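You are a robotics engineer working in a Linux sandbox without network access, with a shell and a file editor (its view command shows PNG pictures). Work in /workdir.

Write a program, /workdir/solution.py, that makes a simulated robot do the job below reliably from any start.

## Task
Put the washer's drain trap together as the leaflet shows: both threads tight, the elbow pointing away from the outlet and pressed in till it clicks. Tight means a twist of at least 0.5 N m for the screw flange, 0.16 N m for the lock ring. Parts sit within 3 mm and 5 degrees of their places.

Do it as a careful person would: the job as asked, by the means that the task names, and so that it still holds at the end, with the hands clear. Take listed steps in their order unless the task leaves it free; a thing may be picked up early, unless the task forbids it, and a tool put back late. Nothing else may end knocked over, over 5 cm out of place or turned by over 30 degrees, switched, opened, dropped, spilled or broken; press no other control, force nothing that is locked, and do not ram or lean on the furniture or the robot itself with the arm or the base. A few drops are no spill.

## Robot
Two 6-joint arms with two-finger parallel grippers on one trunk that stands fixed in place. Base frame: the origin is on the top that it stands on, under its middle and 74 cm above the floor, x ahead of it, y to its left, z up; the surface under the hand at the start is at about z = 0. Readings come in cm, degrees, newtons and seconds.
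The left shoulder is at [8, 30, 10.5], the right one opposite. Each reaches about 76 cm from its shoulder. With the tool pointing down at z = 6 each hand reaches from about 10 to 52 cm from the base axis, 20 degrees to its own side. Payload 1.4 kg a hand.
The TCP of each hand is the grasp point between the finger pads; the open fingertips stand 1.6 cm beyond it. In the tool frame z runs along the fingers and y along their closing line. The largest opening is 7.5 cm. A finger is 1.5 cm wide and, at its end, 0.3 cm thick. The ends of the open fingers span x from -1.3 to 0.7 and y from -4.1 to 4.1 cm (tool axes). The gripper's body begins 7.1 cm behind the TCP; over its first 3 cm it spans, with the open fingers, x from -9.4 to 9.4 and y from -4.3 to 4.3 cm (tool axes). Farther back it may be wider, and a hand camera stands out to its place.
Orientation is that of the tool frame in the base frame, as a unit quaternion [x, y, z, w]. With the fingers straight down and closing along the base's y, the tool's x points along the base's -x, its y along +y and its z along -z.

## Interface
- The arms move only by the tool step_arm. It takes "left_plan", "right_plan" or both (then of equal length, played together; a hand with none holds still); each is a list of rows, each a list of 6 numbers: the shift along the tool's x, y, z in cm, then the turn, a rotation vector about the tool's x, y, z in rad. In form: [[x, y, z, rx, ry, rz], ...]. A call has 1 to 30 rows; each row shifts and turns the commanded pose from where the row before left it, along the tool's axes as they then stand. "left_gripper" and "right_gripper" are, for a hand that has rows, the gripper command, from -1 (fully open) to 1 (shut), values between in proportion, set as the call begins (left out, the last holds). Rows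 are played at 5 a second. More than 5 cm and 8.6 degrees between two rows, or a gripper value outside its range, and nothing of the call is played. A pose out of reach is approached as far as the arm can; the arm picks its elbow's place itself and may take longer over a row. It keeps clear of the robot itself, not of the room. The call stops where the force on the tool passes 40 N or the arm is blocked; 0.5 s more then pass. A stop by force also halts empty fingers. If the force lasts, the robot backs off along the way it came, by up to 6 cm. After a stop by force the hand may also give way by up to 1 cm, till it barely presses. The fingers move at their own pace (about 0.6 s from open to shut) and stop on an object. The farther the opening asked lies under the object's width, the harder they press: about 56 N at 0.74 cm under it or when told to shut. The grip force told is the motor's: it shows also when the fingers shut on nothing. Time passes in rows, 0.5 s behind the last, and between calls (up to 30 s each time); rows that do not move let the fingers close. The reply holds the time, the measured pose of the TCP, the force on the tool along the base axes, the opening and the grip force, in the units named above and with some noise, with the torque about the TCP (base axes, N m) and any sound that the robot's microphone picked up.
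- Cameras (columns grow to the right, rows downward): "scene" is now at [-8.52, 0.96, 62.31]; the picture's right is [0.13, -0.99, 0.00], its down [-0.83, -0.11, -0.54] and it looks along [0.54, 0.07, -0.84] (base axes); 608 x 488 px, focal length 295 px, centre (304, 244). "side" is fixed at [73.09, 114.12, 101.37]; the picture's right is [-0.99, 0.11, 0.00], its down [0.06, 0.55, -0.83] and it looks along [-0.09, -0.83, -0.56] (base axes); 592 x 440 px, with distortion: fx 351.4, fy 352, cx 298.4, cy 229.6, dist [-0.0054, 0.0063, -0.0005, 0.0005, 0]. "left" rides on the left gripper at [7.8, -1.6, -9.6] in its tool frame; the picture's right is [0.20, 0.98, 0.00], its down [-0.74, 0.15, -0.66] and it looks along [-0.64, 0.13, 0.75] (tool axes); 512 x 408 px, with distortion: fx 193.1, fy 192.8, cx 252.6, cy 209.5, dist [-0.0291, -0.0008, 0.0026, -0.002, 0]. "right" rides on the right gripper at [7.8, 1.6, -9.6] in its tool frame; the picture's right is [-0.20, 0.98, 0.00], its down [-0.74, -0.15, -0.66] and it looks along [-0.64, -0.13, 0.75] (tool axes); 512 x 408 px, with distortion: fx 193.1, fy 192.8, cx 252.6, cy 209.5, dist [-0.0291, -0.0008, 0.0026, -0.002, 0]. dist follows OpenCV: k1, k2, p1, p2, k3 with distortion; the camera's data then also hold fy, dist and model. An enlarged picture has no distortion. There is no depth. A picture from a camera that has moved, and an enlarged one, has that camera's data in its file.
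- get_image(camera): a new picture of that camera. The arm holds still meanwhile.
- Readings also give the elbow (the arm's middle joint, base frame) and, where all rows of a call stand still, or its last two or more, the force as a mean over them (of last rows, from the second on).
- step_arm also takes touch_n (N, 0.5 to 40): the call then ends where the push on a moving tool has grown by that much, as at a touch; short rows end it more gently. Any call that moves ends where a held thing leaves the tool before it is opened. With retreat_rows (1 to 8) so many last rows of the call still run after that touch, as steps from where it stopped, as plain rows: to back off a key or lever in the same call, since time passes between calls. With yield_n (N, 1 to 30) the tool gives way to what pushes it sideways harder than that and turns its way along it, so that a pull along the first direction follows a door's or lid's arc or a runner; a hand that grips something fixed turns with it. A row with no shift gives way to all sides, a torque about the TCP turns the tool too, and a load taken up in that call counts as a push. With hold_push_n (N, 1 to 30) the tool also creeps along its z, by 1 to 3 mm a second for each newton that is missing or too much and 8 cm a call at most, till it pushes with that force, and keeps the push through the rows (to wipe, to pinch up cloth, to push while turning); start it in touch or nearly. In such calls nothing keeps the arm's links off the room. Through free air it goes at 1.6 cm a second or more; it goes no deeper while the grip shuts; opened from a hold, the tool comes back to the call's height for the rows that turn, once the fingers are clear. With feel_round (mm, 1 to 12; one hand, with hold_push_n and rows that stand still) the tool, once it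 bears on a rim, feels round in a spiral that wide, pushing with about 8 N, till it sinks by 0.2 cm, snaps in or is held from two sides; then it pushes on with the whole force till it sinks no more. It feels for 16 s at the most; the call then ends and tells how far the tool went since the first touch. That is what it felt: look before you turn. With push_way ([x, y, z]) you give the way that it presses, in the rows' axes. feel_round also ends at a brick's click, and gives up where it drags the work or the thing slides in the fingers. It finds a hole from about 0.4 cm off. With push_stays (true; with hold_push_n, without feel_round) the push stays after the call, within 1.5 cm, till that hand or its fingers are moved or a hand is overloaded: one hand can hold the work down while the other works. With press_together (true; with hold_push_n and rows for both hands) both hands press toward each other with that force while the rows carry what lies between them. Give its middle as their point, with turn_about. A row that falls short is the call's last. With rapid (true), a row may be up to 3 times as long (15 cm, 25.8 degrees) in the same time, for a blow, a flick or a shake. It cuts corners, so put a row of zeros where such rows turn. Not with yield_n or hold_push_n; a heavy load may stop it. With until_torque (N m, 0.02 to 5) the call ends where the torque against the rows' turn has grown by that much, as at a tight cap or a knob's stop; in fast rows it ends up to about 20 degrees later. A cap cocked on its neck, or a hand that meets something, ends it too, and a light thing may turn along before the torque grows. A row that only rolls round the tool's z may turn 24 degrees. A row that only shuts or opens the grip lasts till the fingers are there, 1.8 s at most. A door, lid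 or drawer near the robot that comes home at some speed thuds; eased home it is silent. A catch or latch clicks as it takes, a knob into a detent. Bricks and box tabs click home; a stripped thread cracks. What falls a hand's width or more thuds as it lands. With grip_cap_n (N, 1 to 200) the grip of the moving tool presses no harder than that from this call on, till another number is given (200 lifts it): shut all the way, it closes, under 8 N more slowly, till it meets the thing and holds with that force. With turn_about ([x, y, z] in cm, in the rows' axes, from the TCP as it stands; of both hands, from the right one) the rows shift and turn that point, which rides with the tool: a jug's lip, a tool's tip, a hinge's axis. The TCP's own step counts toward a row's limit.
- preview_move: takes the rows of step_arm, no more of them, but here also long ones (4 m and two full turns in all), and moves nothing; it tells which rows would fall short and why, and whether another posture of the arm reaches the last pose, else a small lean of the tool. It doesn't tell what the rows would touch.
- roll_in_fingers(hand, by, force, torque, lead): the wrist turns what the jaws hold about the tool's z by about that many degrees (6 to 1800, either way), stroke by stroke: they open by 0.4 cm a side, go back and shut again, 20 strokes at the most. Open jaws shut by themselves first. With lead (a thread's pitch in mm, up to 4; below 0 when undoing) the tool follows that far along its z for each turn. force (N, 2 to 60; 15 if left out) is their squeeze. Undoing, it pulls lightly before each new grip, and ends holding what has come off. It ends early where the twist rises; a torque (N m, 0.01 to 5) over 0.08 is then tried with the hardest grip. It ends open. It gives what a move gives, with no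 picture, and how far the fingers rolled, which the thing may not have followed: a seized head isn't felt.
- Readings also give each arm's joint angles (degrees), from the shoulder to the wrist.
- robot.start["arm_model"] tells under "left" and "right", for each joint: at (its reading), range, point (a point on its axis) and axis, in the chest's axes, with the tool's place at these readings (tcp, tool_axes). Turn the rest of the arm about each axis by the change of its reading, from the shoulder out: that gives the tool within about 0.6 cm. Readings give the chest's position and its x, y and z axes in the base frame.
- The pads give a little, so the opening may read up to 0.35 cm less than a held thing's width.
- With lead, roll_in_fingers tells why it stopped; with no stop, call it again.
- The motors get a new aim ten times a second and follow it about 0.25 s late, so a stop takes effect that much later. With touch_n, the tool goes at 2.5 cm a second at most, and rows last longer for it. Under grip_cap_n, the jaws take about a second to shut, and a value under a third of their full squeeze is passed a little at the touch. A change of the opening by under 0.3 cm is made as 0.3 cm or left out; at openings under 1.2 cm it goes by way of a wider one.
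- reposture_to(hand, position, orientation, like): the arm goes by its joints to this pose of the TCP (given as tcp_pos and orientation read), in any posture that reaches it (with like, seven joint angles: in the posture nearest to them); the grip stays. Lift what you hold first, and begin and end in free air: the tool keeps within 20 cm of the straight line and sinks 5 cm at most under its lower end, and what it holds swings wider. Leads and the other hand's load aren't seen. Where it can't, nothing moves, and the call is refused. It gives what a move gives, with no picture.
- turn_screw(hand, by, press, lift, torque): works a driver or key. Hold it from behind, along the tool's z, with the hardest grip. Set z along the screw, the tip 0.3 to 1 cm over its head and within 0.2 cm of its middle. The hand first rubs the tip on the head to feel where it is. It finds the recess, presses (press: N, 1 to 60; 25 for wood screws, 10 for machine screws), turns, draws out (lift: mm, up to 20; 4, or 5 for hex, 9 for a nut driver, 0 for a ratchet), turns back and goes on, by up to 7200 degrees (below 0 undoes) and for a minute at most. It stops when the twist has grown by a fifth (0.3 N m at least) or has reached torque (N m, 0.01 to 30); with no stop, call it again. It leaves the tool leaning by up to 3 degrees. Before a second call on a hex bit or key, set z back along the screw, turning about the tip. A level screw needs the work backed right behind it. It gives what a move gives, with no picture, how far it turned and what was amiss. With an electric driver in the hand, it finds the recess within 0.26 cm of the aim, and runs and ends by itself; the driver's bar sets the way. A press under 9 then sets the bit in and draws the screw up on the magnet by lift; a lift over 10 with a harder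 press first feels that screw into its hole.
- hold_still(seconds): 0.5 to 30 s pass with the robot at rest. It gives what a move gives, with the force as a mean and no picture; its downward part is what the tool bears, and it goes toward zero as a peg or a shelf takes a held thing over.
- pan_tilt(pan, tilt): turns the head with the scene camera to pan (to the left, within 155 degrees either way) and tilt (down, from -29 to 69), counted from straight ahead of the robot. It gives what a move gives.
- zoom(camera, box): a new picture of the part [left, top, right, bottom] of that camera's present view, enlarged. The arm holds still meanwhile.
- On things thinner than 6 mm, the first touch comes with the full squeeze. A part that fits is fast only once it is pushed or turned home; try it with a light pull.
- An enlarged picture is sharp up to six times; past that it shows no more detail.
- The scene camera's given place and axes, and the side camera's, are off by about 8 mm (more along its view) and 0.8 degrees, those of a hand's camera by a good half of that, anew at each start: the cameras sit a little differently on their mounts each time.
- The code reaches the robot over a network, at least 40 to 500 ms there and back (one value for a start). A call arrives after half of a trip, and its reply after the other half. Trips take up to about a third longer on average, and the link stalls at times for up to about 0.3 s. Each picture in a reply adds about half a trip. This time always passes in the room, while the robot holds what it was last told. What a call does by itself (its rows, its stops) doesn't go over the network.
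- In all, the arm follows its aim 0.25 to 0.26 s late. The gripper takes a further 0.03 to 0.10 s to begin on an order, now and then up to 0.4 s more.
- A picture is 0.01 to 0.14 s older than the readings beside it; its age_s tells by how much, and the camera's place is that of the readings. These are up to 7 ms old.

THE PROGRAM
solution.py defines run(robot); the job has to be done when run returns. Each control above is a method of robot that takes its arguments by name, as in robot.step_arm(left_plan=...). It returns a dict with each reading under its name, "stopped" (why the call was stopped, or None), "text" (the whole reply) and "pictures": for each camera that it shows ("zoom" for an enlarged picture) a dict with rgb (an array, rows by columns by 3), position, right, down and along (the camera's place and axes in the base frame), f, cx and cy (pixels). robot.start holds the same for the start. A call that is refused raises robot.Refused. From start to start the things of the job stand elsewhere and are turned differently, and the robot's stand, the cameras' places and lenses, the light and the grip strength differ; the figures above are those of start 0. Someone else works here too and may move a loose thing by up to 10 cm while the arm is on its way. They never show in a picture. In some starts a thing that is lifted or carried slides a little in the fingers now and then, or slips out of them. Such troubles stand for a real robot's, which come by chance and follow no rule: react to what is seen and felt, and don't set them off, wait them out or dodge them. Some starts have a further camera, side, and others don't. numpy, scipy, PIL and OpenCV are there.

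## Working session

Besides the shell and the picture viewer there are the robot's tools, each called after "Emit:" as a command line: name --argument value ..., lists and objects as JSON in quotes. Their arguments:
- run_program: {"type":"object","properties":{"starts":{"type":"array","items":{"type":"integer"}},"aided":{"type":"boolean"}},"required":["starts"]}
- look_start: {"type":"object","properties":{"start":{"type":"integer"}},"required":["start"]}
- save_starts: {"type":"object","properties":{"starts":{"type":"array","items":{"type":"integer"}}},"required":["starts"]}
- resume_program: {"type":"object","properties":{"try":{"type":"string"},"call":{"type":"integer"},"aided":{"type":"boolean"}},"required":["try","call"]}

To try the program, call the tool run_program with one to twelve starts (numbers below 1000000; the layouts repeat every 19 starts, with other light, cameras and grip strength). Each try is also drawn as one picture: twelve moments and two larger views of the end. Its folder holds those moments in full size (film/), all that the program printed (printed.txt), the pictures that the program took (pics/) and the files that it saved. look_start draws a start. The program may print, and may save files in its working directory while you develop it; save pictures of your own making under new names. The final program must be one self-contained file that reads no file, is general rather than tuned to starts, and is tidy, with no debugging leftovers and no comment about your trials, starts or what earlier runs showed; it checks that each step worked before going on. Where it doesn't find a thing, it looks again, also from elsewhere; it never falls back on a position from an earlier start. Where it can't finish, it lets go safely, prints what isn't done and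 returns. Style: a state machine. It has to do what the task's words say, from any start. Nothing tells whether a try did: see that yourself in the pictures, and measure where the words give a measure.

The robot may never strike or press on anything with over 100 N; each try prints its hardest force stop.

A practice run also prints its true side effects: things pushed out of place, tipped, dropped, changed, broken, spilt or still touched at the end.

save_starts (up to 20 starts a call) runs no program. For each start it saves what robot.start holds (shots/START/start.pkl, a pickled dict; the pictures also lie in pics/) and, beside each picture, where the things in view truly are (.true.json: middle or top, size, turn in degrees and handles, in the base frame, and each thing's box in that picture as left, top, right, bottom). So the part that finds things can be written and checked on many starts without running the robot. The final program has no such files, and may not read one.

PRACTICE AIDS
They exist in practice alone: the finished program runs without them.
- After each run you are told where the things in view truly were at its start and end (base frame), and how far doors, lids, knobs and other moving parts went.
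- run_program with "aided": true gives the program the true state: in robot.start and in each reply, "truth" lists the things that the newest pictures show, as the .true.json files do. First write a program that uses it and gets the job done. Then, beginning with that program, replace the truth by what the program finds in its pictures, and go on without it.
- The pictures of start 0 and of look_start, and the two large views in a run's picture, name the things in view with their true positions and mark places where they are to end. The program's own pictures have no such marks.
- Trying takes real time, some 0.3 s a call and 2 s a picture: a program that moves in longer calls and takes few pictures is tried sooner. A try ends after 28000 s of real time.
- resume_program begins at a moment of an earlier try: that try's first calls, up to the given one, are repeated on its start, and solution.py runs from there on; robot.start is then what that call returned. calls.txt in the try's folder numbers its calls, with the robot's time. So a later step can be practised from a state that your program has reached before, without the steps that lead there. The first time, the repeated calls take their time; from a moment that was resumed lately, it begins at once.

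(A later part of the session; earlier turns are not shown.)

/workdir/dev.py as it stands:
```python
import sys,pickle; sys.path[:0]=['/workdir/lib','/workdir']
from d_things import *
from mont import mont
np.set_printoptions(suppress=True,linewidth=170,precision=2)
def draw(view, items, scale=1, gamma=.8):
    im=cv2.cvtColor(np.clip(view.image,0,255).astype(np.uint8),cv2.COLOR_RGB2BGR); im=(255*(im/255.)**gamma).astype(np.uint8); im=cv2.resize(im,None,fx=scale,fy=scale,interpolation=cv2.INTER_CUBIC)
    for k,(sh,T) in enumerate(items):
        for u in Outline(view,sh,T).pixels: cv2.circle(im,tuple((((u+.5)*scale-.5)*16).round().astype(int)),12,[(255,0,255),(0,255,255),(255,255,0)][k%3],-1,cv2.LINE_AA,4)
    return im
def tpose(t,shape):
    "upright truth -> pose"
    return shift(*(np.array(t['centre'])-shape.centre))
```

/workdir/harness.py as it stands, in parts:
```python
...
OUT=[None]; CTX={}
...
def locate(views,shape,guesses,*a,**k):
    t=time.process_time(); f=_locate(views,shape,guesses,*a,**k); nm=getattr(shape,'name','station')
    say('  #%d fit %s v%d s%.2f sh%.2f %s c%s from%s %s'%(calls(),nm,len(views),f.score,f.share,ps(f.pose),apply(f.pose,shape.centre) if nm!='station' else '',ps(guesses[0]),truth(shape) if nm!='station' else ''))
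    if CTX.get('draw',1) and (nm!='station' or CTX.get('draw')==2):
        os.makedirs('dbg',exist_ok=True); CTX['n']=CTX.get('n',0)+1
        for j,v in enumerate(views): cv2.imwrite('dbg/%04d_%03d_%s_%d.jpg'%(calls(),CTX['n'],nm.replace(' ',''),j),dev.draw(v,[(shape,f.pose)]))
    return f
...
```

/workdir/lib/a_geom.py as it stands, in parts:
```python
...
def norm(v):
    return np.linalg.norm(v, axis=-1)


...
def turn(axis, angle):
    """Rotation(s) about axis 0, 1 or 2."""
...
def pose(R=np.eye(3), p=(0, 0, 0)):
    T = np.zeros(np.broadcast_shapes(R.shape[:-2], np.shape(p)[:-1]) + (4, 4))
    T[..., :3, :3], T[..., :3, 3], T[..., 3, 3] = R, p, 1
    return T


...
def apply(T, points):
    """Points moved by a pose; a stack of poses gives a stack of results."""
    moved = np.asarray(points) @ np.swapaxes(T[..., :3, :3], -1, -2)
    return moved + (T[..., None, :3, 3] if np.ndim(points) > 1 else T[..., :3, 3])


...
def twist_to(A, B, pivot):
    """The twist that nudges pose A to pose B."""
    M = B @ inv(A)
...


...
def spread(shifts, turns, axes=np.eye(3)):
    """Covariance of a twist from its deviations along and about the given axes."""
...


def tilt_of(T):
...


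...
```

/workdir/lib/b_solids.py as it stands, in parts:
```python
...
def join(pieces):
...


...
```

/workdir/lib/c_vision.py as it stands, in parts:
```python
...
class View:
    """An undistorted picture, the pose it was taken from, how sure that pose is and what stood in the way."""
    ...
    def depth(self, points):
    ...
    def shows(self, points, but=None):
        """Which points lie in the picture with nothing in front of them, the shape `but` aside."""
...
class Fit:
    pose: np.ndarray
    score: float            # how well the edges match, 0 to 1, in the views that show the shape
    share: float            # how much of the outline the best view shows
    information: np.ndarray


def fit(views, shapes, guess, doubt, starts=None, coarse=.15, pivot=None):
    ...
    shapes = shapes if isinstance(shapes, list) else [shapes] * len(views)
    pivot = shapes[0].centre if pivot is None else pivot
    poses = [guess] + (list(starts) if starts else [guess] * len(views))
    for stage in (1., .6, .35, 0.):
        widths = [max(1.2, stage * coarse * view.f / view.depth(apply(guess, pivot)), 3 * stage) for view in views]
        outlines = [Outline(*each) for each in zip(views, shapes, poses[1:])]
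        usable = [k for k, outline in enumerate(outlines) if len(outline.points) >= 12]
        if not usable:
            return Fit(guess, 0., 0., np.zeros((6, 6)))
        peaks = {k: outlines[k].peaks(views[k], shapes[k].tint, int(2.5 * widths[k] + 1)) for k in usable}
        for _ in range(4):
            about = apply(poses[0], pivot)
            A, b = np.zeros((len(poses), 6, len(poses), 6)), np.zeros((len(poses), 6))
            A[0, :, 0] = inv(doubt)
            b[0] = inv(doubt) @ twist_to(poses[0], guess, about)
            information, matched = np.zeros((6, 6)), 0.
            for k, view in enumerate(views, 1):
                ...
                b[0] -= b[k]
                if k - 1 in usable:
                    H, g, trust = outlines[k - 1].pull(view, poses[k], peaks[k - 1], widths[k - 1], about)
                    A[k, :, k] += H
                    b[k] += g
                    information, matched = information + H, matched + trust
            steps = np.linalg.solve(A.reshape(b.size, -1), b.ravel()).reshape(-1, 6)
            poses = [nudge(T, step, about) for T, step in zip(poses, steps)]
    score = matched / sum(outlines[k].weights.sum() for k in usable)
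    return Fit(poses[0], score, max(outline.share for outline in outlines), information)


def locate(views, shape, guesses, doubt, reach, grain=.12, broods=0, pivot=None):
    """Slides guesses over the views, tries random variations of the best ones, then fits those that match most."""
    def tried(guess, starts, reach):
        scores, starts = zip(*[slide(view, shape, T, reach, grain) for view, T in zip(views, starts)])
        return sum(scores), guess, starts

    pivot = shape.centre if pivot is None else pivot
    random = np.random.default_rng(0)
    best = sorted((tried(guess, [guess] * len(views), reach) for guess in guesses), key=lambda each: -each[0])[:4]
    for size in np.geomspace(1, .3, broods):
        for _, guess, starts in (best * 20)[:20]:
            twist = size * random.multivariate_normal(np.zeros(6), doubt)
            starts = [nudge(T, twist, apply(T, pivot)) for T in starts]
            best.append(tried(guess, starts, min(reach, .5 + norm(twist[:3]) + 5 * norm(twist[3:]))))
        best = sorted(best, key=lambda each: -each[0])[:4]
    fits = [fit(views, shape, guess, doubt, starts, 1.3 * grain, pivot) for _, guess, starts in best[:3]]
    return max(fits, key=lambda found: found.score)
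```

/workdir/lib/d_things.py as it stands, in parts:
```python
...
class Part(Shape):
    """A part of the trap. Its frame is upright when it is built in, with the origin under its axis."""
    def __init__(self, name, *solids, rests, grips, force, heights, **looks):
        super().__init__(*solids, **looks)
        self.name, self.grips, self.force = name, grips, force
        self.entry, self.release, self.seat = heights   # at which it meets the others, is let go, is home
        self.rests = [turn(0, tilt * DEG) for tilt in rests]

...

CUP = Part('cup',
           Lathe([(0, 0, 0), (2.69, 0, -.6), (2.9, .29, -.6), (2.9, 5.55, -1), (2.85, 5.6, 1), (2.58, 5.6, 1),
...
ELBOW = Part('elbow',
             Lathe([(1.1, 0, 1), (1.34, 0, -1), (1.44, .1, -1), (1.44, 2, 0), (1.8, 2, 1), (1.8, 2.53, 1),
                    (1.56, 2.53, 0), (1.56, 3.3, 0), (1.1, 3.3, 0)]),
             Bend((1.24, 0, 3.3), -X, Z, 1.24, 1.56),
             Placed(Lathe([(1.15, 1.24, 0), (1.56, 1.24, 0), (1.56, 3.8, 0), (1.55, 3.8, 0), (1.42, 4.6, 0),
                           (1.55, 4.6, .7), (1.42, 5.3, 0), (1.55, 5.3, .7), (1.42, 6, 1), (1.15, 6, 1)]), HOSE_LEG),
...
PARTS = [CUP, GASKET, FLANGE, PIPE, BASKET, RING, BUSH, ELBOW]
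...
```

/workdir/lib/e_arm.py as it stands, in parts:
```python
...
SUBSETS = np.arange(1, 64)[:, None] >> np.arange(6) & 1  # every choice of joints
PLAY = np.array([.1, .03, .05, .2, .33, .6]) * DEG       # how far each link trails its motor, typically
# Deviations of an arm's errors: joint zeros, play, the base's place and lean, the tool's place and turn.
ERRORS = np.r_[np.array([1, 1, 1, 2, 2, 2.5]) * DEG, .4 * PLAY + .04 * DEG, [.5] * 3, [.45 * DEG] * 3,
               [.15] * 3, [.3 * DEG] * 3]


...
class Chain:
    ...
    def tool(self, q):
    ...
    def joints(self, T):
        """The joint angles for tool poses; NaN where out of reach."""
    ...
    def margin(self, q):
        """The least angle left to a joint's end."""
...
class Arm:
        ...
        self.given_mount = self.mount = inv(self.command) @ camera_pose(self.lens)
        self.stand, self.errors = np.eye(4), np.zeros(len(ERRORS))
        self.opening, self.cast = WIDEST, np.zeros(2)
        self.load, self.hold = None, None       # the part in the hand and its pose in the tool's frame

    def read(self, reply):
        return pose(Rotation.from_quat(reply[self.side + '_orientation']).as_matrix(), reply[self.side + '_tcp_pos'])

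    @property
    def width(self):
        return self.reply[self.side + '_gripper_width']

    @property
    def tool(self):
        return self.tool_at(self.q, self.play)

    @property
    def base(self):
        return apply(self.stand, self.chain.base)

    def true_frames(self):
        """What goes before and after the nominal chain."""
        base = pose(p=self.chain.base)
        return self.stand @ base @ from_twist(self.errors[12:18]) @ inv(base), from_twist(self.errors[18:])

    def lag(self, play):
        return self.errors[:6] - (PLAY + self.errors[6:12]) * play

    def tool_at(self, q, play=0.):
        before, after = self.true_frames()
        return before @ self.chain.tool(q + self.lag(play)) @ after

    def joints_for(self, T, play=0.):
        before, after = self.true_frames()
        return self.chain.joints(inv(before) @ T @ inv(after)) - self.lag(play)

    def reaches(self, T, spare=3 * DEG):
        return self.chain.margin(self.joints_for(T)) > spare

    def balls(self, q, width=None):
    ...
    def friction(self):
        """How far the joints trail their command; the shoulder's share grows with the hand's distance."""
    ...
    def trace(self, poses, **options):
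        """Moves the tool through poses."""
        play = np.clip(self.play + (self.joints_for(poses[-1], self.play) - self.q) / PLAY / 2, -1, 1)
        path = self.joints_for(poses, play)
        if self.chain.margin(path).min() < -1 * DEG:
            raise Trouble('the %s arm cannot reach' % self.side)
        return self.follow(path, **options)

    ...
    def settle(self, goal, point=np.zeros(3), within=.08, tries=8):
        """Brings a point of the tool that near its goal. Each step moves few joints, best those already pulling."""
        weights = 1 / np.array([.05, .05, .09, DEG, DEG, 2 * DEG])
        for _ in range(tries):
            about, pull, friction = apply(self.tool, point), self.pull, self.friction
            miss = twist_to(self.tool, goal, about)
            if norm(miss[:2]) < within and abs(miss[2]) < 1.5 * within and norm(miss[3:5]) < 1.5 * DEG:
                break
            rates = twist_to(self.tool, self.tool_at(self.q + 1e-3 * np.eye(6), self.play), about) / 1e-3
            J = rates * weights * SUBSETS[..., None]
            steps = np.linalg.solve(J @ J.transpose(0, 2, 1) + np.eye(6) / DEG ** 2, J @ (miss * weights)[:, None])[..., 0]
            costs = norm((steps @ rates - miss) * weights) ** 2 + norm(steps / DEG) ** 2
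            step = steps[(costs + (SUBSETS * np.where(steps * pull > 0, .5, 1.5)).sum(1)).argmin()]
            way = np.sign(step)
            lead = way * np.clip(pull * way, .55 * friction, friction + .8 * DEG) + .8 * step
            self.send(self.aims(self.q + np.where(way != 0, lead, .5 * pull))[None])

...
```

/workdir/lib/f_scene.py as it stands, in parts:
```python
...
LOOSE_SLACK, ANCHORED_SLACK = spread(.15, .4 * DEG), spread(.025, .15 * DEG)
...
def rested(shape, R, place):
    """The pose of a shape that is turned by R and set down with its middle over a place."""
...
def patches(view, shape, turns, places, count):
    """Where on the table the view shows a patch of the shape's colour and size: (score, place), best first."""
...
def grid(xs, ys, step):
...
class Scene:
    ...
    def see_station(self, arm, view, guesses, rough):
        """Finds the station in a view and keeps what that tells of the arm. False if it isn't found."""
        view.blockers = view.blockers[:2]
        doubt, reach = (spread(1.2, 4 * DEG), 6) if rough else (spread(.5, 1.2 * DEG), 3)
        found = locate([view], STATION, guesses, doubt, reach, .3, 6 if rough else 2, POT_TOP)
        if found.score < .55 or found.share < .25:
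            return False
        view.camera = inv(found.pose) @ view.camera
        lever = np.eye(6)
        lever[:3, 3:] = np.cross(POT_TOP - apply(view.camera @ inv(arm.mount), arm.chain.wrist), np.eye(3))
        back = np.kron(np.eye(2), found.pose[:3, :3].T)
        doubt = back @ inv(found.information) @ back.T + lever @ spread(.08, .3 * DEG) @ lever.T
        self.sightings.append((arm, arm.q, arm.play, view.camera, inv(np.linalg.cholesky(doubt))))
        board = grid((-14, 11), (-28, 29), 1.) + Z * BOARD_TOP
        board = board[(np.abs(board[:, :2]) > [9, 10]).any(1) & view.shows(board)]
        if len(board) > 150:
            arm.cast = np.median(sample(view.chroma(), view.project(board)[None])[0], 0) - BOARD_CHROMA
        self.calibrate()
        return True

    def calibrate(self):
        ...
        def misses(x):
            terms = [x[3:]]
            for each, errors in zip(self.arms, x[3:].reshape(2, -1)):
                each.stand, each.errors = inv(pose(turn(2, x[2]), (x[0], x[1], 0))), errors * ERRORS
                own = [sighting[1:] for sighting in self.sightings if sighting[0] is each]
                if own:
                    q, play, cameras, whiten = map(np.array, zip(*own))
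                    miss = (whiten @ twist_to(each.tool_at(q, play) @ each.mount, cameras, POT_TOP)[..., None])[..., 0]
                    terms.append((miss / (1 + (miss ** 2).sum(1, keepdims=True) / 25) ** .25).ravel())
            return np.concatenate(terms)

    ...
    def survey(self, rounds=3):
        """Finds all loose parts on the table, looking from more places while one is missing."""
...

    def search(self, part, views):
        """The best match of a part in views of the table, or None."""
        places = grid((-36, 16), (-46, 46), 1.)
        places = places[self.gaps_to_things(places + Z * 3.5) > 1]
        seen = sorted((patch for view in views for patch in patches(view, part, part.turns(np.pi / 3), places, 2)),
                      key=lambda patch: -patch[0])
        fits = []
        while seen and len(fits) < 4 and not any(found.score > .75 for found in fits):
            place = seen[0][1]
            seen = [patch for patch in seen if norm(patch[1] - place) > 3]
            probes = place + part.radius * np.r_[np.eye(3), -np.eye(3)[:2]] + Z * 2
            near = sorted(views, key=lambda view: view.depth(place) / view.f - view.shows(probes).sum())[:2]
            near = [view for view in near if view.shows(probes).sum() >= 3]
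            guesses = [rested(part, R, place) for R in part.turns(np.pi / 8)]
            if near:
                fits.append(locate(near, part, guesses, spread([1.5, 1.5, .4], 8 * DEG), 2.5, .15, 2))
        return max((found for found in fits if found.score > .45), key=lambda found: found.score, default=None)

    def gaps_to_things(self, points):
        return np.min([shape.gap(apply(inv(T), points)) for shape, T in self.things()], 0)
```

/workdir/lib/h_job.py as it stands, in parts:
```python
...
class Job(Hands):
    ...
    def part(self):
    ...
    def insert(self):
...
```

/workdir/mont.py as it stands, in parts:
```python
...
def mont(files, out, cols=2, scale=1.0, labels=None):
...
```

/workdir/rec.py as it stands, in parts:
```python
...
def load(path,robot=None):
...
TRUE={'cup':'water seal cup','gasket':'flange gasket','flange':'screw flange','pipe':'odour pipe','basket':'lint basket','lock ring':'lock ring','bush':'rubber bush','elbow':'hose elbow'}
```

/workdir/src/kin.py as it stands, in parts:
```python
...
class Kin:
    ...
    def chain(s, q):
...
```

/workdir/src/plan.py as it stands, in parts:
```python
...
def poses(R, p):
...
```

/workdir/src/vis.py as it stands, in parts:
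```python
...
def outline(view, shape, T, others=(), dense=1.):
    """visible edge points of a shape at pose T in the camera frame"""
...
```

```bash
cd /workdir && cat > tmp/j6.py <<'E'
import sys; sys.path.insert(0,'/workdir')
from dev import *; from h_job import *
import rec
_,S=rec.load('runs/010_start0/survey.pkl'); D=pickle.load(open('runs/015_start0/D.pkl','rb'))
for g in range(3):
    d=D[30*g:30*g+30]; a=S.arms[d[0][0]=='right']
    Y=[];PL=[];PU=[];SD=[];TW=[]
    for _,qb,q,pull,play,cam,true,info,sc in d:
        T0=a.tool_at(q)@a.mount
        Jm=twist_to(T0,a.tool_at(q+1e-4*np.eye(6))@a.mount,POT_TOP).T/1e-4
        m=twist_to(T0,true,POT_TOP); Ji=inv(Jm); Y.append(Ji@m/DEG); PL.append(play); PU.append(pull/DEG); SD.append(np.sqrt(np.diag(Ji@inv(info)@Ji.T))/DEG); TW.append(np.r_[m,twist_to(cam,true,POT_TOP)])
    Y,PL,PU,SD,TW=map(np.array,(Y,PL,PU,SD,TW))
    print('group',g,'vis sd',SD.mean(0),'model play',(PLAY+a.errors[6:12])/DEG,'\n  twist sd noplay',TW[:,:6].std(0)*[1,1,1,57,57,57],'with',TW[:,6:].std(0)*[1,1,1,57,57,57],'mean',TW[:,6:].mean(0)*[1,1,1,57,57,57])
    for j in range(6):
        o=[]
        for X_ in (PL[:,j:j+1],PU[:,j:j+1],np.c_[PL[:,j],PU[:,j]]):
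            A=np.c_[X_,np.ones(30)]; x=np.linalg.lstsq(A,Y[:,j],rcond=None)[0]; o.append('%s r%.2f'%(x[:-1],(Y[:,j]-A@x).std()))
        print('  j',j,'sd %.2f'%Y[:,j].std(),o)
    if g==0:
        for y,p,u,e in zip(Y,PL,PU,d): print(y-Y.mean(0),p,(e[2]-e[1])/DEG)
E
python tmp/j6.py
```

```text
group 0 vis sd [0.12 0.27 0.48 0.36 0.25 0.22] model play [0.14 0.05 0.02 0.28 0.27 0.8 ] 
  twist sd noplay [0.14 0.12 0.07 0.17 0.18 0.25] with [0.09 0.07 0.08 0.21 0.27 0.48] mean [-0.01 -0.04 -0.05 -0.15  0.06  0.06]
  j 0 sd 0.16 ['[-0.19] r0.03', '[-0.55] r0.07', '[-0.16 -0.11] r0.03']
  j 1 sd 0.13 ['[-0.03] r0.12', '[-0.09] r0.09', '[-0.02 -0.09] r0.08']
  j 2 sd 0.18 ['[-0.04] r0.17', '[-0.04] r0.17', '[-0.03 -0.03] r0.17']
  j 3 sd 0.14 ['[-0.12] r0.11', '[-0.12] r0.11', '[-0.07 -0.07] r0.10']
  j 4 sd 0.17 ['[-0.18] r0.07', '[-0.27] r0.08', '[-0.1  -0.14] r0.06']
  j 5 sd 0.27 ['[-0.26] r0.08', '[-0.44] r0.06', '[-0.11 -0.28] r0.04']
[-0.16 -0.22  0.59 -0.18 -0.1  -0.32] [ 1.    1.   -1.   -0.35  1.    1.  ] [ 0.07  0.15 -2.74 -0.07  0.15  1.88]
[-0.15 -0.09  0.04  0.   -0.09 -0.17] [ 0.74 -1.    1.   -1.    0.88  1.  ] [ 0.43  0.37  1.22 -0.47 -0.04  0.1 ]
[-0.17 -0.04 -0.15  0.11 -0.27  0.24] [ 1. -1.  1. -1.  1. -1.] [ 0.04  0.48  1.4  -0.25  0.55 -1.51]
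[ 0.16 -0.17 -0.05  0.02  0.09  0.18] [-0.92  1.   -1.   -0.25  0.37 -0.99] [-0.78  1.35 -0.17  0.15 -0.21 -0.15]
[ 0.24  0.11 -0.15  0.15 -0.18  0.36] [-1.   -1.    1.   -1.    0.88 -1.  ] [-0.82 -0.2   0.15 -0.15  1.25 -3.26]
[-0.16  0.13 -0.1  -0.13 -0.1   0.17] [ 1.   -1.    1.    0.7   0.78 -1.  ] [ 0.6  -0.01 -1.89  1.24 -0.03 -0.24]
[-0.11  0.12 -0.14  0.17  0.18  0.16] [ 0.73 -1.    1.   -0.16 -1.   -0.98] [-0.01  0.02 -0.35 -0.03 -1.1   0.01]
[-0.15  0.08 -0.07  0.06  0.15  0.16] [ 1.   -1.    1.   -1.   -1.   -0.89] [ 0.05 -0.02  2.02 -0.35 -0.1  -0.01]
[-0.13  0.12 -0.16 -0.04  0.18  0.13] [ 0.79  1.   -1.    1.   -1.   -0.93] [-0.02 -0.2   1.18  0.99 -0.56 -0.03]
[-0.16  0.08 -0.13  0.31  0.11  0.18] [ 1.    1.   -1.   -1.   -0.93 -0.94] [ 0.03 -0.22  0.07 -2.9  -0.03 -0.61]
[-0.16  0.34 -0.13 -0.08  0.15 -0.37] [ 0.89 -1.    1.    0.49 -0.99  1.  ] [-0.01 -0.79 -0.24  1.79 -0.72  1.36]
[-0.18 -0.05 -0.03 -0.05  0.13 -0.32] [ 1.    1.   -1.    0.95 -1.    1.  ] [ 0.02  0.14 -2.23  0.24 -0.03  2.26]
[-0.07 -0.13  0.13 -0.15 -0.13 -0.21] [ 0.15  0.46 -0.05  0.6   0.67  1.  ] [-0.09  0.83 -1.    0.03  0.56  0.22]
[-0.19 -0.24  0.36  0.04 -0.01 -0.2 ] [ 1.    1.   -1.   -1.    0.47  1.  ] [ 1.28  0.3  -0.6  -1.19 -0.07  0.01]
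[-0.17 -0.19  0.32 -0.14 -0.02 -0.22] [ 1.   -1.    1.   -1.    0.51  1.  ] [ 0.01 -0.02  0.   -0.63  0.02  0.  ]
[ 0.14 -0.04 -0.09 -0.23 -0.21  0.39] [-0.63 -0.04  1.    1.    0.99 -1.  ] [-0.32  0.06  0.48  2.73  1.27 -2.47]
[ 0.11  0.21 -0.3   0.29 -0.16 -0.46] [-0.93  1.   -0.81 -0.93  0.51  1.  ] [-0.03 -1.91  2.99 -0.54  0.06  3.1 ]
[ 0.1  -0.07 -0.12  0.14  0.12 -0.24] [-0.31  1.   -1.   -0.72 -0.87  1.  ] [-0.43  1.28 -0.17 -0.21 -0.68  0.33]
[-0.16  0.08  0.01  0.1  -0.25  0.33] [ 1.    1.   -1.   -0.42  1.   -1.  ] [ 0.56 -0.1  -0.4   0.06  1.3  -3.52]
[ 0.2   0.08 -0.03  0.03  0.21  0.17] [-1.    1.   -1.   -0.12 -1.   -1.  ] [-0.31 -0.12 -0.78 -0.07 -1.12 -0.16]
[ 0.11  0.05 -0.1   0.12 -0.34 -0.33] [-0.64  0.97 -0.07 -0.89  1.    1.  ] [ 0.   -0.16  0.97 -0.24  0.78  2.43]
[ 0.14  0.05 -0.09  0.09 -0.14  0.29] [-0.52  1.   -1.   -0.1   1.   -0.97] [-0.02  0.01 -0.02 -0.18  0.17 -2.5 ]
[0.21 0.   0.02 0.01 0.02 0.21] [-1.    1.   -1.   -0.51  0.41 -1.  ] [-0.14 -0.06 -0.94 -0.37 -0.12 -0.18]
[ 0.15  0.03 -0.01  0.03  0.22  0.15] [-0.62 -1.    1.   -0.67 -1.   -0.93] [ 0.04 -0.03 -0.01 -0.03 -0.86  0.04]
[ 0.18 -0.03  0.17 -0.11  0.18  0.15] [-0.29  0.2  -1.   -0.29 -0.99 -0.86] [-0.23 -0.52 -0.48  0.08 -0.21 -0.  ]
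[-0.2   0.02  0.03 -0.22 -0.06 -0.43] [ 1.    0.84 -0.38  0.9  -0.47  1.  ] [ 0.66  0.02 -0.22  1.36  0.17  3.66]
[ 0.19 -0.09  0.18  0.09  0.08  0.37] [-1.    1.   -1.   -1.   -0.58 -1.  ] [-0.49 -0.01  1.07 -2.48 -0.03 -2.64]
[ 0.16 -0.03  0.05 -0.29  0.29  0.19] [-0.84  0.9  -1.    1.   -1.   -1.  ] [ 0.02 -0.   -0.73  1.78 -0.69 -0.19]
[ 0.1   0.01 -0.06 -0.06  0.22 -0.33] [-0.63  1.   -1.    1.   -1.    1.  ] [ 0.01  0.02 -0.46  0.52 -1.46  2.36]
[ 0.14 -0.1   0.   -0.08 -0.25 -0.2 ] [-0.65  1.   -1.    0.99  0.95  1.  ] [-0.52  1.08 -0.03 -0.    1.99  0.21]
group 1 vis sd [0.26 0.63 1.05 0.71 0.46 0.33] model play [0.14 0.05 0.02 0.28 0.27 0.8 ] 
  twist sd noplay [0.12 0.11 0.09 0.18 0.22 0.33] with [0.08 0.13 0.11 0.32 0.15 0.32] mean [-0.16  0.11 -0.02 -0.1   0.05 -0.01]
  j 0 sd 0.17 ['[-0.18] r0.08', '[-0.55] r0.09', '[-0.15 -0.12] r0.08']
  j 1 sd 0.22 ['[-0.11] r0.20', '[-0.12] r0.18', '[-0.08 -0.11] r0.17']
  j 2 sd 0.33 ['[-0.12] r0.32', '[-0.31] r0.29', '[-0.08 -0.29] r0.28']
  j 3 sd 0.25 ['[-0.22] r0.17', '[-0.25] r0.18', '[-0.16 -0.08] r0.16']
  j 4 sd 0.20 ['[-0.12] r0.18', '[-0.21] r0.15', '[ 0.01 -0.22] r0.15']
  j 5 sd 0.36 ['[-0.37] r0.16', '[-0.48] r0.18', '[-0.28 -0.14] r0.16']
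group 2 vis sd [0.15 0.23 0.33 0.25 0.24 0.21] model play [0.16 0.04 0.04 0.29 0.38 0.72] 
  twist sd noplay [0.11 0.12 0.05 0.15 0.19 0.26] with [0.08 0.1  0.06 0.22 0.16 0.39] mean [ 0.04 -0.   -0.01  0.05  0.13 -0.09]
  j 0 sd 0.18 ['[-0.22] r0.04', '[-0.44] r0.07', '[-0.17 -0.11] r0.04']
  j 1 sd 0.07 ['[0.01] r0.07', '[-0.07] r0.06', '[ 0.03 -0.08] r0.06']
  j 2 sd 0.11 ['[-0.12] r0.10', '[-0.08] r0.10', '[-0.09 -0.07] r0.09']
  j 3 sd 0.19 ['[-0.21] r0.08', '[-0.19] r0.10', '[-0.21 -0.  ] r0.08']
  j 4 sd 0.18 ['[-0.21] r0.09', '[-0.26] r0.08', '[-0.1  -0.16] r0.07']
  j 5 sd 0.24 ['[-0.25] r0.10', '[-0.39] r0.10', '[-0.14 -0.23] r0.06']
```

```bash
cd /workdir && python - <<'E'
s=open('lib/e_arm.py').read()
s=s.replace("""PLAY = np.array([.1, .03, .05, .2, .33, .6]) * DEG       # how far each link trails its motor, typically
# Deviations of an arm's errors: joint zeros, play, the base's place and lean, the tool's place and turn.
ERRORS = np.r_[np.array([1, 1, 1, 2, 2, 2.5]) * DEG, .4 * PLAY + .04 * DEG, [.5] * 3, [.45 * DEG] * 3,
               [.15] * 3, [.3 * DEG] * 3]
""","""PLAY = np.array([.16, .03, .06, .14, .11, .14]) * DEG    # how far each link trails its motor for the gear's play,
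FLEX = np.array([.11, .09, .08, .05, .15, .25])          # and what share of the motor's pull it trails besides
# Deviations of an arm's errors: joint zeros, trailing, the base's place and lean, the tool's place and turn.
ERRORS = np.r_[np.array([1, 1, 1, 2, 2, 2.5]) * DEG, [.25] * 6, [.5] * 3, [.45 * DEG] * 3, [.15] * 3, [.3 * DEG] * 3]
""")
s=s.replace("        return self.tool_at(self.q, self.play)\n","        return self.tool_at(self.q, self.trail)\n")
s=s.replace("""    def lag(self, play):
        return self.errors[:6] - (PLAY + self.errors[6:12]) * play

    def tool_at(self, q, play=0.):
        before, after = self.true_frames()
        return before @ self.chain.tool(q + self.lag(play)) @ after

    def joints_for(self, T, play=0.):
        before, after = self.true_frames()
        return self.chain.joints(inv(before) @ T @ inv(after)) - self.lag(play)

    def reaches(self, T, spare=3 * DEG):
        return self.chain.margin(self.joints_for(T)) > spare
""","""    @property
    def trail(self):
        return PLAY * self.play + FLEX * self.pull

    def lag(self, trail):
        return self.errors[:6] - (1 + self.errors[6:12]) * trail

    def tool_at(self, q, trail=0.):
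        before, after = self.true_frames()
        return before @ self.chain.tool(q + self.lag(trail)) @ after

    def joints_for(self, T, trail=0.):
        before, after = self.true_frames()
        return self.chain.joints(inv(before) @ T @ inv(after)) - self.lag(trail)
""")
s=s.replace("""        play = np.clip(self.play + (self.joints_for(poses[-1], self.play) - self.q) / PLAY / 2, -1, 1)
        path = self.joints_for(poses, play)
""","""        most = PLAY + FLEX * self.friction
        trail = np.clip(self.trail + self.joints_for(poses[-1], self.trail) - self.q, -most, most)
        path = self.joints_for(poses, trail)
""")
s=s.replace("self.tool_at(self.q + 1e-3 * np.eye(6), self.play)","self.tool_at(self.q + 1e-3 * np.eye(6), self.trail)")
open('lib/e_arm.py','w').write(s)
s=open('lib/f_scene.py').read()
s=s.replace("self.sightings.append((arm, arm.q, arm.play,","self.sightings.append((arm, arm.q, arm.trail,")
s=s.replace("q, play, cameras, whiten = map","q, trail, cameras, whiten = map").replace("each.tool_at(q, play) @ each.mount","each.tool_at(q, trail) @ each.mount")
open('lib/f_scene.py','w').write(s)
E
grep -n "play\b" lib/*.py
cat > tmp/v2.py <<'E'
import sys; sys.path.insert(0,'/workdir')
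from harness import *
import harness
from dev import draw,mont
CTX['draw']=0
def loadv(st):
    d=f'runs/010_start{st}/'; L=pickle.load(open(d+'log.pkl','rb')); _,S=rec.load(d+'cal.pkl'); S.__class__=Job
    V=[View(L[i][2]['pictures']['zoom'],cam,LOOSE_SLACK,bl,cast) for i,side,cam,bl,cast in rec.load(d+'views.pkl')]
    return S,V,pickle.load(open(d+'truth.pkl','rb'))
if __name__=='__main__':
    st=int(sys.argv[1]); S,V,(B,tr)=loadv(st); print(len(V))
    mont([draw(v,[]) for v in V[:6]],'tmp/a.png',3,.9)
    for nm in sys.argv[2:]:
        p=globals()[nm]; t=tr[rec.TRUE[p.name]]; print(np.array(t['centre'])-B,t['tilt']); S.search(p,V[:6])
E
python tmp/v2.py 3 CUP RING
```

```text
lib/e_arm.py:10:PLAY = np.array([.16, .03, .06, .14, .11, .14]) * DEG    # how far each link trails its motor for the gear's play,
lib/e_arm.py:93:        self.reply, self.q, self.play = robot.start, self.chain.joints(self.command), np.zeros(6)
lib/e_arm.py:121:        return PLAY * self.play + FLEX * self.pull
lib/e_arm.py:146:        self.play, self.q = np.clip(self.play + (q - self.q) / PLAY, -1, 1), q
19
[  8.2 -15.7   3.7] 0
  #0 fit cup v2 s0.71 sh0.67 (8.09 -15.75 6.43 t179.6@-113 y-46) c[  8.08 -15.76   3.63] from(10.00 -18.00 0.90 t0.0@0 y0) 
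  #0 fit cup v2 s0.21 sh1.00 (-19.39 -7.29 3.38 t99.7@-156 y-66) c[-21.91  -8.42   2.91] from(-22.00 -8.00 0.00 t0.0@0 y0) 
  #0 fit cup v2 s0.18 sh1.00 (-18.09 -23.45 2.89 t87.5@21 y111) c[-15.48 -22.44   3.02] from(-19.00 -21.00 0.00 t0.0@0 y0) 
  #0 fit cup v2 s0.36 sh1.00 (16.92 6.66 3.03 t89.8@-90 y-0) c[16.9   3.86  3.04] from(15.00 5.00 0.00 t0.0@0 y0) 
[-16.8  27.7   2.3] 13
  #0 fit lock ring v2 s0.27 sh1.00 (-17.55 27.22 3.59 t93.8@45 y135) c[-16.34  28.41   3.48] from(-16.00 27.00 0.90 t0.0@0 y0) 
  #0 fit lock ring v2 s0.14 sh1.00 (-1.54 15.56 4.66 t96.5@90 y180) c[-1.53 17.25  4.46] from(-3.00 15.00 2.10 t0.0@0 y0) 
  #0 fit lock ring v2 s0.14 sh1.00 (-15.59 -34.68 2.99 t92.9@88 y178) c[-15.54 -32.98   2.9 ] from(-14.00 -33.00 0.00 t0.0@0 y0) 
  #0 fit lock ring v2 s0.04 sh1.00 (-0.11 -40.48 2.93 t90.8@-158 y-68) c[ -1.68 -41.13   2.9 ] from(-1.00 -41.00 0.00 t0.0@0 y0) 
```

View /workdir/tmp/a.png

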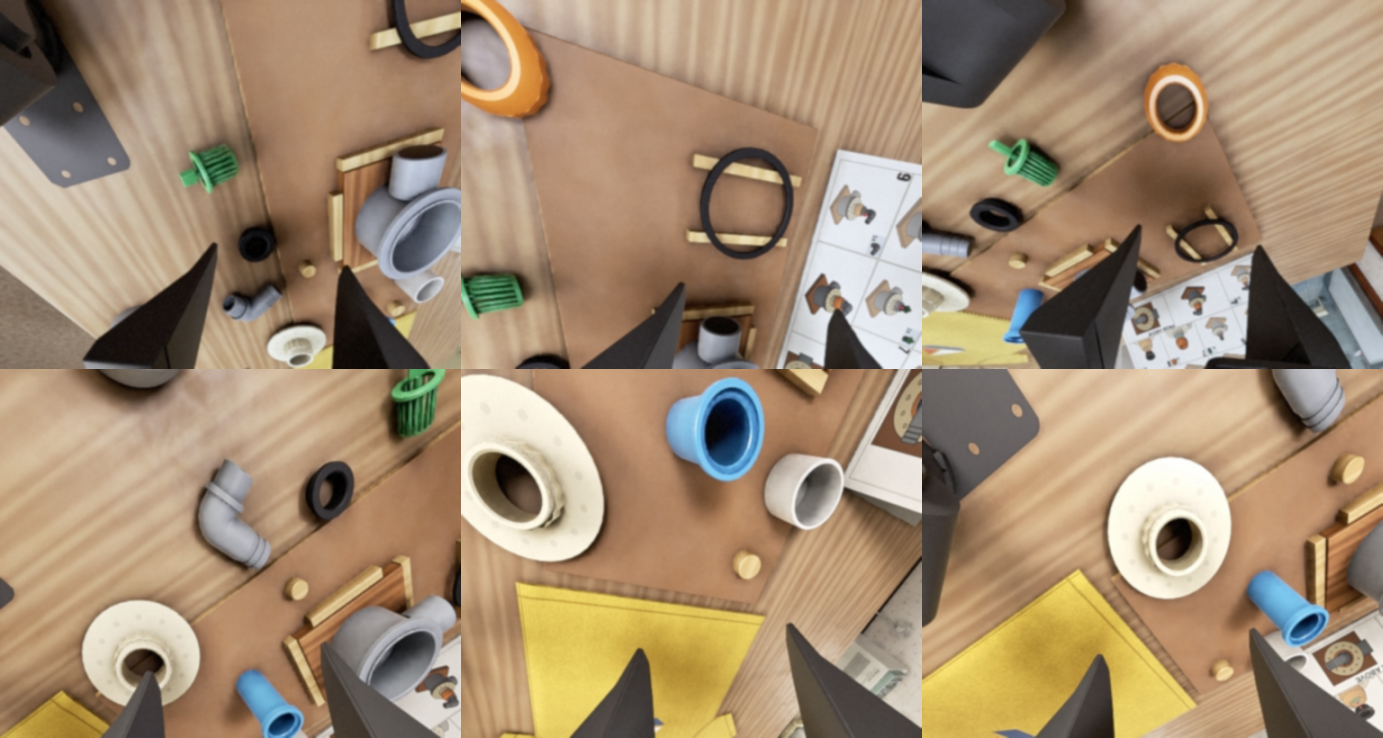

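```bash
cd /workdir && python - <<'E'
s=open('lib/c_vision.py').read()
s=s.replace("""    information: np.ndarray

""","""    evidence: float         # the length of matched edges, less a toll on all that should show
    information: np.ndarray

""")
s=s.replace("return Fit(guess, 0., 0., np.zeros((6, 6)))","return Fit(guess, 0., 0., -np.inf, np.zeros((6, 6)))")
s=s.replace("""    score = matched / sum(outlines[k].weights.sum() for k in usable)
    return Fit(poses[0], score, max(outline.share for outline in outlines), information)
""","""    due = sum(outlines[k].weights.sum() for k in usable)
    return Fit(poses[0], matched / due, max(outline.share for outline in outlines), matched - .25 * due, information)
""")
s=s.replace("return max(fits, key=lambda found: found.score)","return max(fits, key=lambda found: found.evidence)")
open('lib/c_vision.py','w').write(s)
s=open('lib/d_things.py').read()
a=s.index("        self.rests = [turn"); b=s.index("CUP = Part(")
s=s[:a]+'''        self.rests = np.array(rests) * DEG              # the tilts at which it lies on a flat top

    def turns(self, rest, step, leans=(0,)):
        """The ways it may lie at one of its rests, `step` apart in heading and leaning on something as told."""
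        turns = []
        for lean in np.array(leans) * DEG:
            ways = np.arange(0, 2 * np.pi, 1.05 if self is ELBOW else np.pi if np.sin(rest) > .1 else 9) if lean else [0]
            for R in (rot(lean * turn(2, way)[:, 0]) @ turn(0, rest) for way in ways):
                same = self is not ELBOW and abs(R[2, 2]) > .999
                turns += list(turn(2, np.arange(0, 2 * np.pi, 9 if same else step)) @ R)
        return turns


'''+s[b:]
open('lib/d_things.py','w').write(s)
s=open('lib/f_scene.py').read()
a=s.index("    def search(self"); b=s.index("    def gaps_to_things")
s=s[:a]+'''    def search(self, part, views):
        """The best match of a part in views of the table, or None."""
        places = grid((-36, 16), (-46, 46), 1.)
        places = places[self.gaps_to_things(places + Z * 3.5) > 1]
        turns = [R for rest in part.rests for R in part.turns(rest, np.pi / 3)]
        seen = sorted((patch for view in views for patch in patches(view, part, turns, places, 2)),
                      key=lambda patch: -patch[0])
        fits = []
        for _ in range(4):
            if not seen or any(found.score > .62 for found in fits):
                break
            place = seen[0][1]
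            seen = [patch for patch in seen if norm(patch[1] - place) > 3]
            probes = place + part.radius * np.r_[np.eye(3), -np.eye(3)[:2]] + Z * 2
            near = sorted(views, key=lambda view: view.depth(place) / view.f - view.shows(probes).sum())[:2]
            near = [view for view in near if view.shows(probes).sum() >= 3]
            if near:
                fits.append(self.pose_at(part, place, near))
        return max((found for found in fits if found.score > .42), key=lambda found: found.score, default=None)

    @staticmethod
    def pose_at(part, place, views):
        """The best match of a part near a place, whichever way it lies."""
        fits = []
        for rest in part.rests:
            guesses = [rested(part, R, place) for R in part.turns(rest, np.pi / 8, (0, 18))]
            found = locate(views, part, guesses, spread([1.5, 1.5, .4], 8 * DEG), 2.5, .15, 2)
            again = rested(part, found.pose[:3, :3], apply(found.pose, part.centre))
            fits += [found, locate(views, part, [again], spread([1, 1, .4], 7 * DEG), 1., .1, 2)]
        return max(fits, key=lambda found: found.evidence)

'''+s[b:]
open('lib/f_scene.py','w').write(s)
s=open('harness.py').read()
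s=s.replace("fit %s v%d s%.2f sh%.2f","fit %s v%d s%.2f e%.0f sh%.2f").replace("len(views),f.score,f.share","len(views),f.score,f.evidence,f.share")
open('harness.py','w').write(s)
E
cat > tmp/v3.py <<'E'
import sys; sys.path[:0]=['/workdir','/workdir/tmp']
from v2 import *
for st in map(int,sys.argv[1:]):
    S,V,(B,tr)=loadv(st); OUT[0]=open(f'tmp/v3_{st}.txt','w'); o=[]; t0=time.time()
    for p in sorted(PARTS,key=lambda p:-p.radius):
        f=S.search(p,V[:6]); t=tr[rec.TRUE[p.name]]
        if f: S.poses[p]=f.pose
        o.append(p.name+(' --' if not f else ' %.2f t%d/%d s%.2f'%(norm(apply(f.pose,p.centre)+B-t['centre']),tilt_of(f.pose)/DEG,t['tilt'],f.score)))
    print(st,'%.0fs'%(time.time()-t0),'; '.join(o),flush=True)
E
(python tmp/v3.py 0 3 8 & python tmp/v3.py 12 15 6; wait)
```

```text
0 77s flange 0.14 t0/0 s0.67; gasket 0.09 t1/0 s0.73; pipe 0.24 t3/0 s0.63; elbow 0.10 t98/97 s0.50; cup 0.19 t0/0 s0.63; lock ring 0.57 t8/0 s0.46; basket 0.19 t0/0 s0.77; bush 0.08 t2/0 s0.71
12 89s flange 2.91 t1/0 s0.60; gasket 0.13 t1/0 s0.84; pipe 0.21 t2/0 s0.67; elbow 0.29 t97/97 s0.58; cup 0.15 t0/0 s0.69; lock ring 24.49 t111/15 s0.60; basket 0.19 t0/0 s0.77; bush 0.14 t0/0 s0.76
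3 77s flange 0.18 t10/11 s0.75; gasket 1.20 t1/0 s0.72; pipe 0.25 t1/0 s0.65; elbow 0.05 t97/97 s0.45; cup 0.26 t0/0 s0.67; lock ring 0.15 t11/13 s0.52; basket 0.31 t79/80 s0.67; bush 0.09 t1/0 s0.63
15 111s flange 0.19 t0/0 s0.69; gasket 0.15 t0/0 s0.74; pipe 0.25 t1/0 s0.61; elbow --; cup 0.23 t0/0 s0.59; lock ring --; basket 0.35 t1/0 s0.66; bush 0.19 t0/0 s0.63
6 71s flange 0.23 t0/0 s0.62; gasket 0.83 t0/0 s0.80; pipe 0.25 t0/0 s0.65; elbow 0.11 t97/97 s0.49; cup 54.77 t91/0 s0.54; lock ring 0.07 t2/0 s0.50; basket 0.18 t1/0 s0.82; bush 0.35 t1/0 s0.68
8 122s flange --; gasket 0.12 t0/0 s0.78; pipe 0.14 t1/0 s0.56; elbow 0.20 t3/3 s0.47; cup 0.41 t0/0 s0.56; lock ring 0.13 t1/0 s0.54; basket 0.08 t1/0 s0.61; bush 0.21 t25/27 s0.75
```

```bash
cd /workdir && grep -h "flange" tmp/v3_12.txt tmp/v3_8.txt | cut -c1-150 | head -20; grep -h "gasket" tmp/v3_3.txt | cut -c1-150; cat > tmp/v4.py <<'E'
import sys; sys.path[:0]=['/workdir','/workdir/tmp']
from v2 import *
ims=[]
for st in (12,8,6,15):
    S,V,(B,tr)=loadv(st); ims+=[draw(v,[]) for v in V[:6]]
    print(st,{p.name:(np.array(tr[rec.TRUE[p.name]]['centre'])-B).round(1).tolist() for p in (FLANGE,RING,CUP,ELBOW)})
mont(ims,'tmp/a.png',6,.55)
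E
python tmp/v4.py
```

```text
  #0 fit flange v2 s0.25 e0 sh1.00 (4.26 -18.53 1.99 t9.5@108 y-113) c[  4.14 -18.15   4.35] from(6.00 -21.00 0.90 t0.0@0 y0) 
  #0 fit flange v2 s0.28 e4 sh1.00 (4.32 -18.29 1.84 t8.7@87 y-114) c[  4.34 -17.93   4.21] from(4.26 -18.53 1.61 t9.5@108 y-113) 
  #0 fit flange v2 s0.19 e-5 sh1.00 (8.24 -19.14 6.13 t156.4@-121 y120) c[  7.74 -19.96   3.93] from(6.00 -21.00 5.70 t180.0@-90 y0) 
  #0 fit flange v2 s0.21 e-4 sh1.00 (8.15 -19.10 6.20 t154.7@-124 y114) c[  7.58 -19.95   4.03] from(8.24 -19.14 6.25 t156.4@-121 y120) 
  #0 fit flange v2 s0.19 e-6 sh1.00 (5.74 -19.10 6.09 t145.8@-93 y-6) c[  5.66 -20.44   4.11] from(6.00 -19.33 6.00 t136.0@-90 y0) 
  #0 fit flange v2 s0.20 e-5 sh1.00 (5.71 -18.81 6.16 t142.4@-89 y3) c[  5.74 -20.28   4.26] from(5.74 -19.10 6.21 t145.8@-93 y-6) 
  #0 fit flange v2 s0.60 e40 sh1.00 (-9.01 -20.30 2.05 t1.4@-140 y-37) c[ -9.05 -20.34   4.45] from(-9.00 -19.00 0.90 t0.0@0 y0) 
  #0 fit flange v2 s0.59 e38 sh1.00 (-8.49 -21.72 1.19 t1.1@-95 y-37) c[ -8.49 -21.77   3.59] from(-9.01 -20.30 1.00 t1.4@-140 y-37) 
  #0 fit flange v2 s0.49 e20 sh0.94 (-9.04 -19.44 5.64 t175.1@2 y-176) c[ -8.84 -19.43   3.25] from(-9.00 -19.00 5.70 t180.0@-90 y0) 
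  #0 fit flange v2 s0.49 e20 sh0.95 (-9.07 -19.43 5.75 t173.6@-3 y175) c[ -8.8  -19.45   3.37] from(-9.04 -19.44 5.89 t175.1@2 y-176) 
  #0 fit flange v2 s0.41 e15 sh1.00 (-9.24 -19.24 6.48 t164.0@-28 y36) c[ -8.66 -19.54   4.18] from(-9.00 -17.33 6.00 t136.0@-90 y0) 
  #0 fit flange v2 s0.42 e15 sh1.00 (-9.16 -19.55 6.21 t166.4@-34 y24) c[ -8.69 -19.87   3.88] from(-9.24 -19.24 6.17 t164.0@-28 y36) 
  #0 fit flange v2 s0.26 e2 sh1.00 (4.72 -18.59 1.98 t14.5@93 y-158) c[  4.69 -17.99   4.31] from(8.00 -15.00 0.90 t0.0@0 y0) 
  #0 fit flange v2 s0.27 e3 sh1.00 (4.48 -18.48 1.97 t12.1@84 y-159) c[  4.53 -17.98   4.32] from(4.72 -18.59 1.96 t14.5@93 y-158) 
  #0 fit flange v2 s0.19 e-6 sh1.00 (3.91 -15.34 6.23 t165.6@-16 y-100) c[  4.48 -15.51   3.9 ] from(8.00 -15.00 5.70 t180.0@-90 y0) 
  #0 fit flange v2 s0.19 e-7 sh1.00 (3.80 -15.28 6.21 t170.5@-22 y-111) c[  4.16 -15.42   3.84] from(3.91 -15.34 6.14 t165.6@-16 y-100) 
  #0 fit flange v2 s0.20 e-5 sh0.92 (4.23 -20.73 5.50 t129.3@90 y179) c[  4.24 -18.87   3.98] from(8.00 -13.33 6.00 t136.0@-90 y0) 
  #0 fit flange v2 s0.15 e-11 sh0.97 (2.68 -21.22 6.09 t127.4@90 y-180) c[  2.68 -19.31   4.63] from(4.23 -20.73 6.33 t129.3@90 y179) 
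  #0 fit flange v2 s0.14 e-22 sh1.00 (-15.25 -13.19 2.40 t26.3@-56 y23) c[-14.66 -14.07   4.56] from(-12.00 -12.00 0.90 t0.0@0 y0) 
  #0 fit flange v2 s0.14 e-21 sh1.00 (-16.26 -13.21 3.33 t32.0@-62 y22) c[-15.67 -14.34   5.36] from(-15.25 -13.19 2.80 t26.3@-56 y23) 
  #0 fit gasket v2 s0.14 e-15 sh0.96 (-20.93 -5.42 1.63 t31.9@-48 y44) c[-20.82  -5.53   1.89] from(-22.00 -3.00 0.00 t0.0@0 y0) 
  #0 fit gasket v2 s0.14 e-16 sh1.00 (-21.24 -5.75 2.73 t33.9@-44 y45) c[-21.12  -5.87   2.97] from(-20.93 -5.42 2.95 t31.9@-48 y44) 
  #0 fit gasket v2 s0.72 e62 sh1.00 (2.79 21.39 2.98 t1.1@-142 y-57) c[ 2.79 21.39  3.28] from(5.00 21.00 2.10 t0.0@0 y0) 
  #0 fit gasket v2 s0.74 e61 sh0.98 (3.34 21.23 2.17 t0.8@-72 y-53) c[ 3.35 21.23  2.47] from(2.79 21.39 2.21 t1.1@-142 y-57) 
12 {'flange': [-8.0, -22.8, 3.3], 'lock ring': [-16.5, 27.3, 2.4], 'cup': [4.5, -18.2, 3.7], 'elbow': [-13.0, -10.1, 2.6]}
8 {'flange': [-16.8, -23.3, 3.1], 'lock ring': [-8.5, 26.7, 2.6], 'cup': [9.3, -21.0, 3.7], 'elbow': [-12.0, -7.2, 3.9]}
6 {'flange': [-8.5, -20.9, 3.3], 'lock ring': [-7.8, 24.6, 2.6], 'cup': [8.9, -13.1, 3.7], 'elbow': [-20.6, -6.0, 1.7]}
15 {'flange': [-4.3, -18.5, 3.3], 'lock ring': [-14.4, 20.6, 2.6], 'cup': [6.0, -14.5, 3.7], 'elbow': [-17.0, -14.8, 2.3]}
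```

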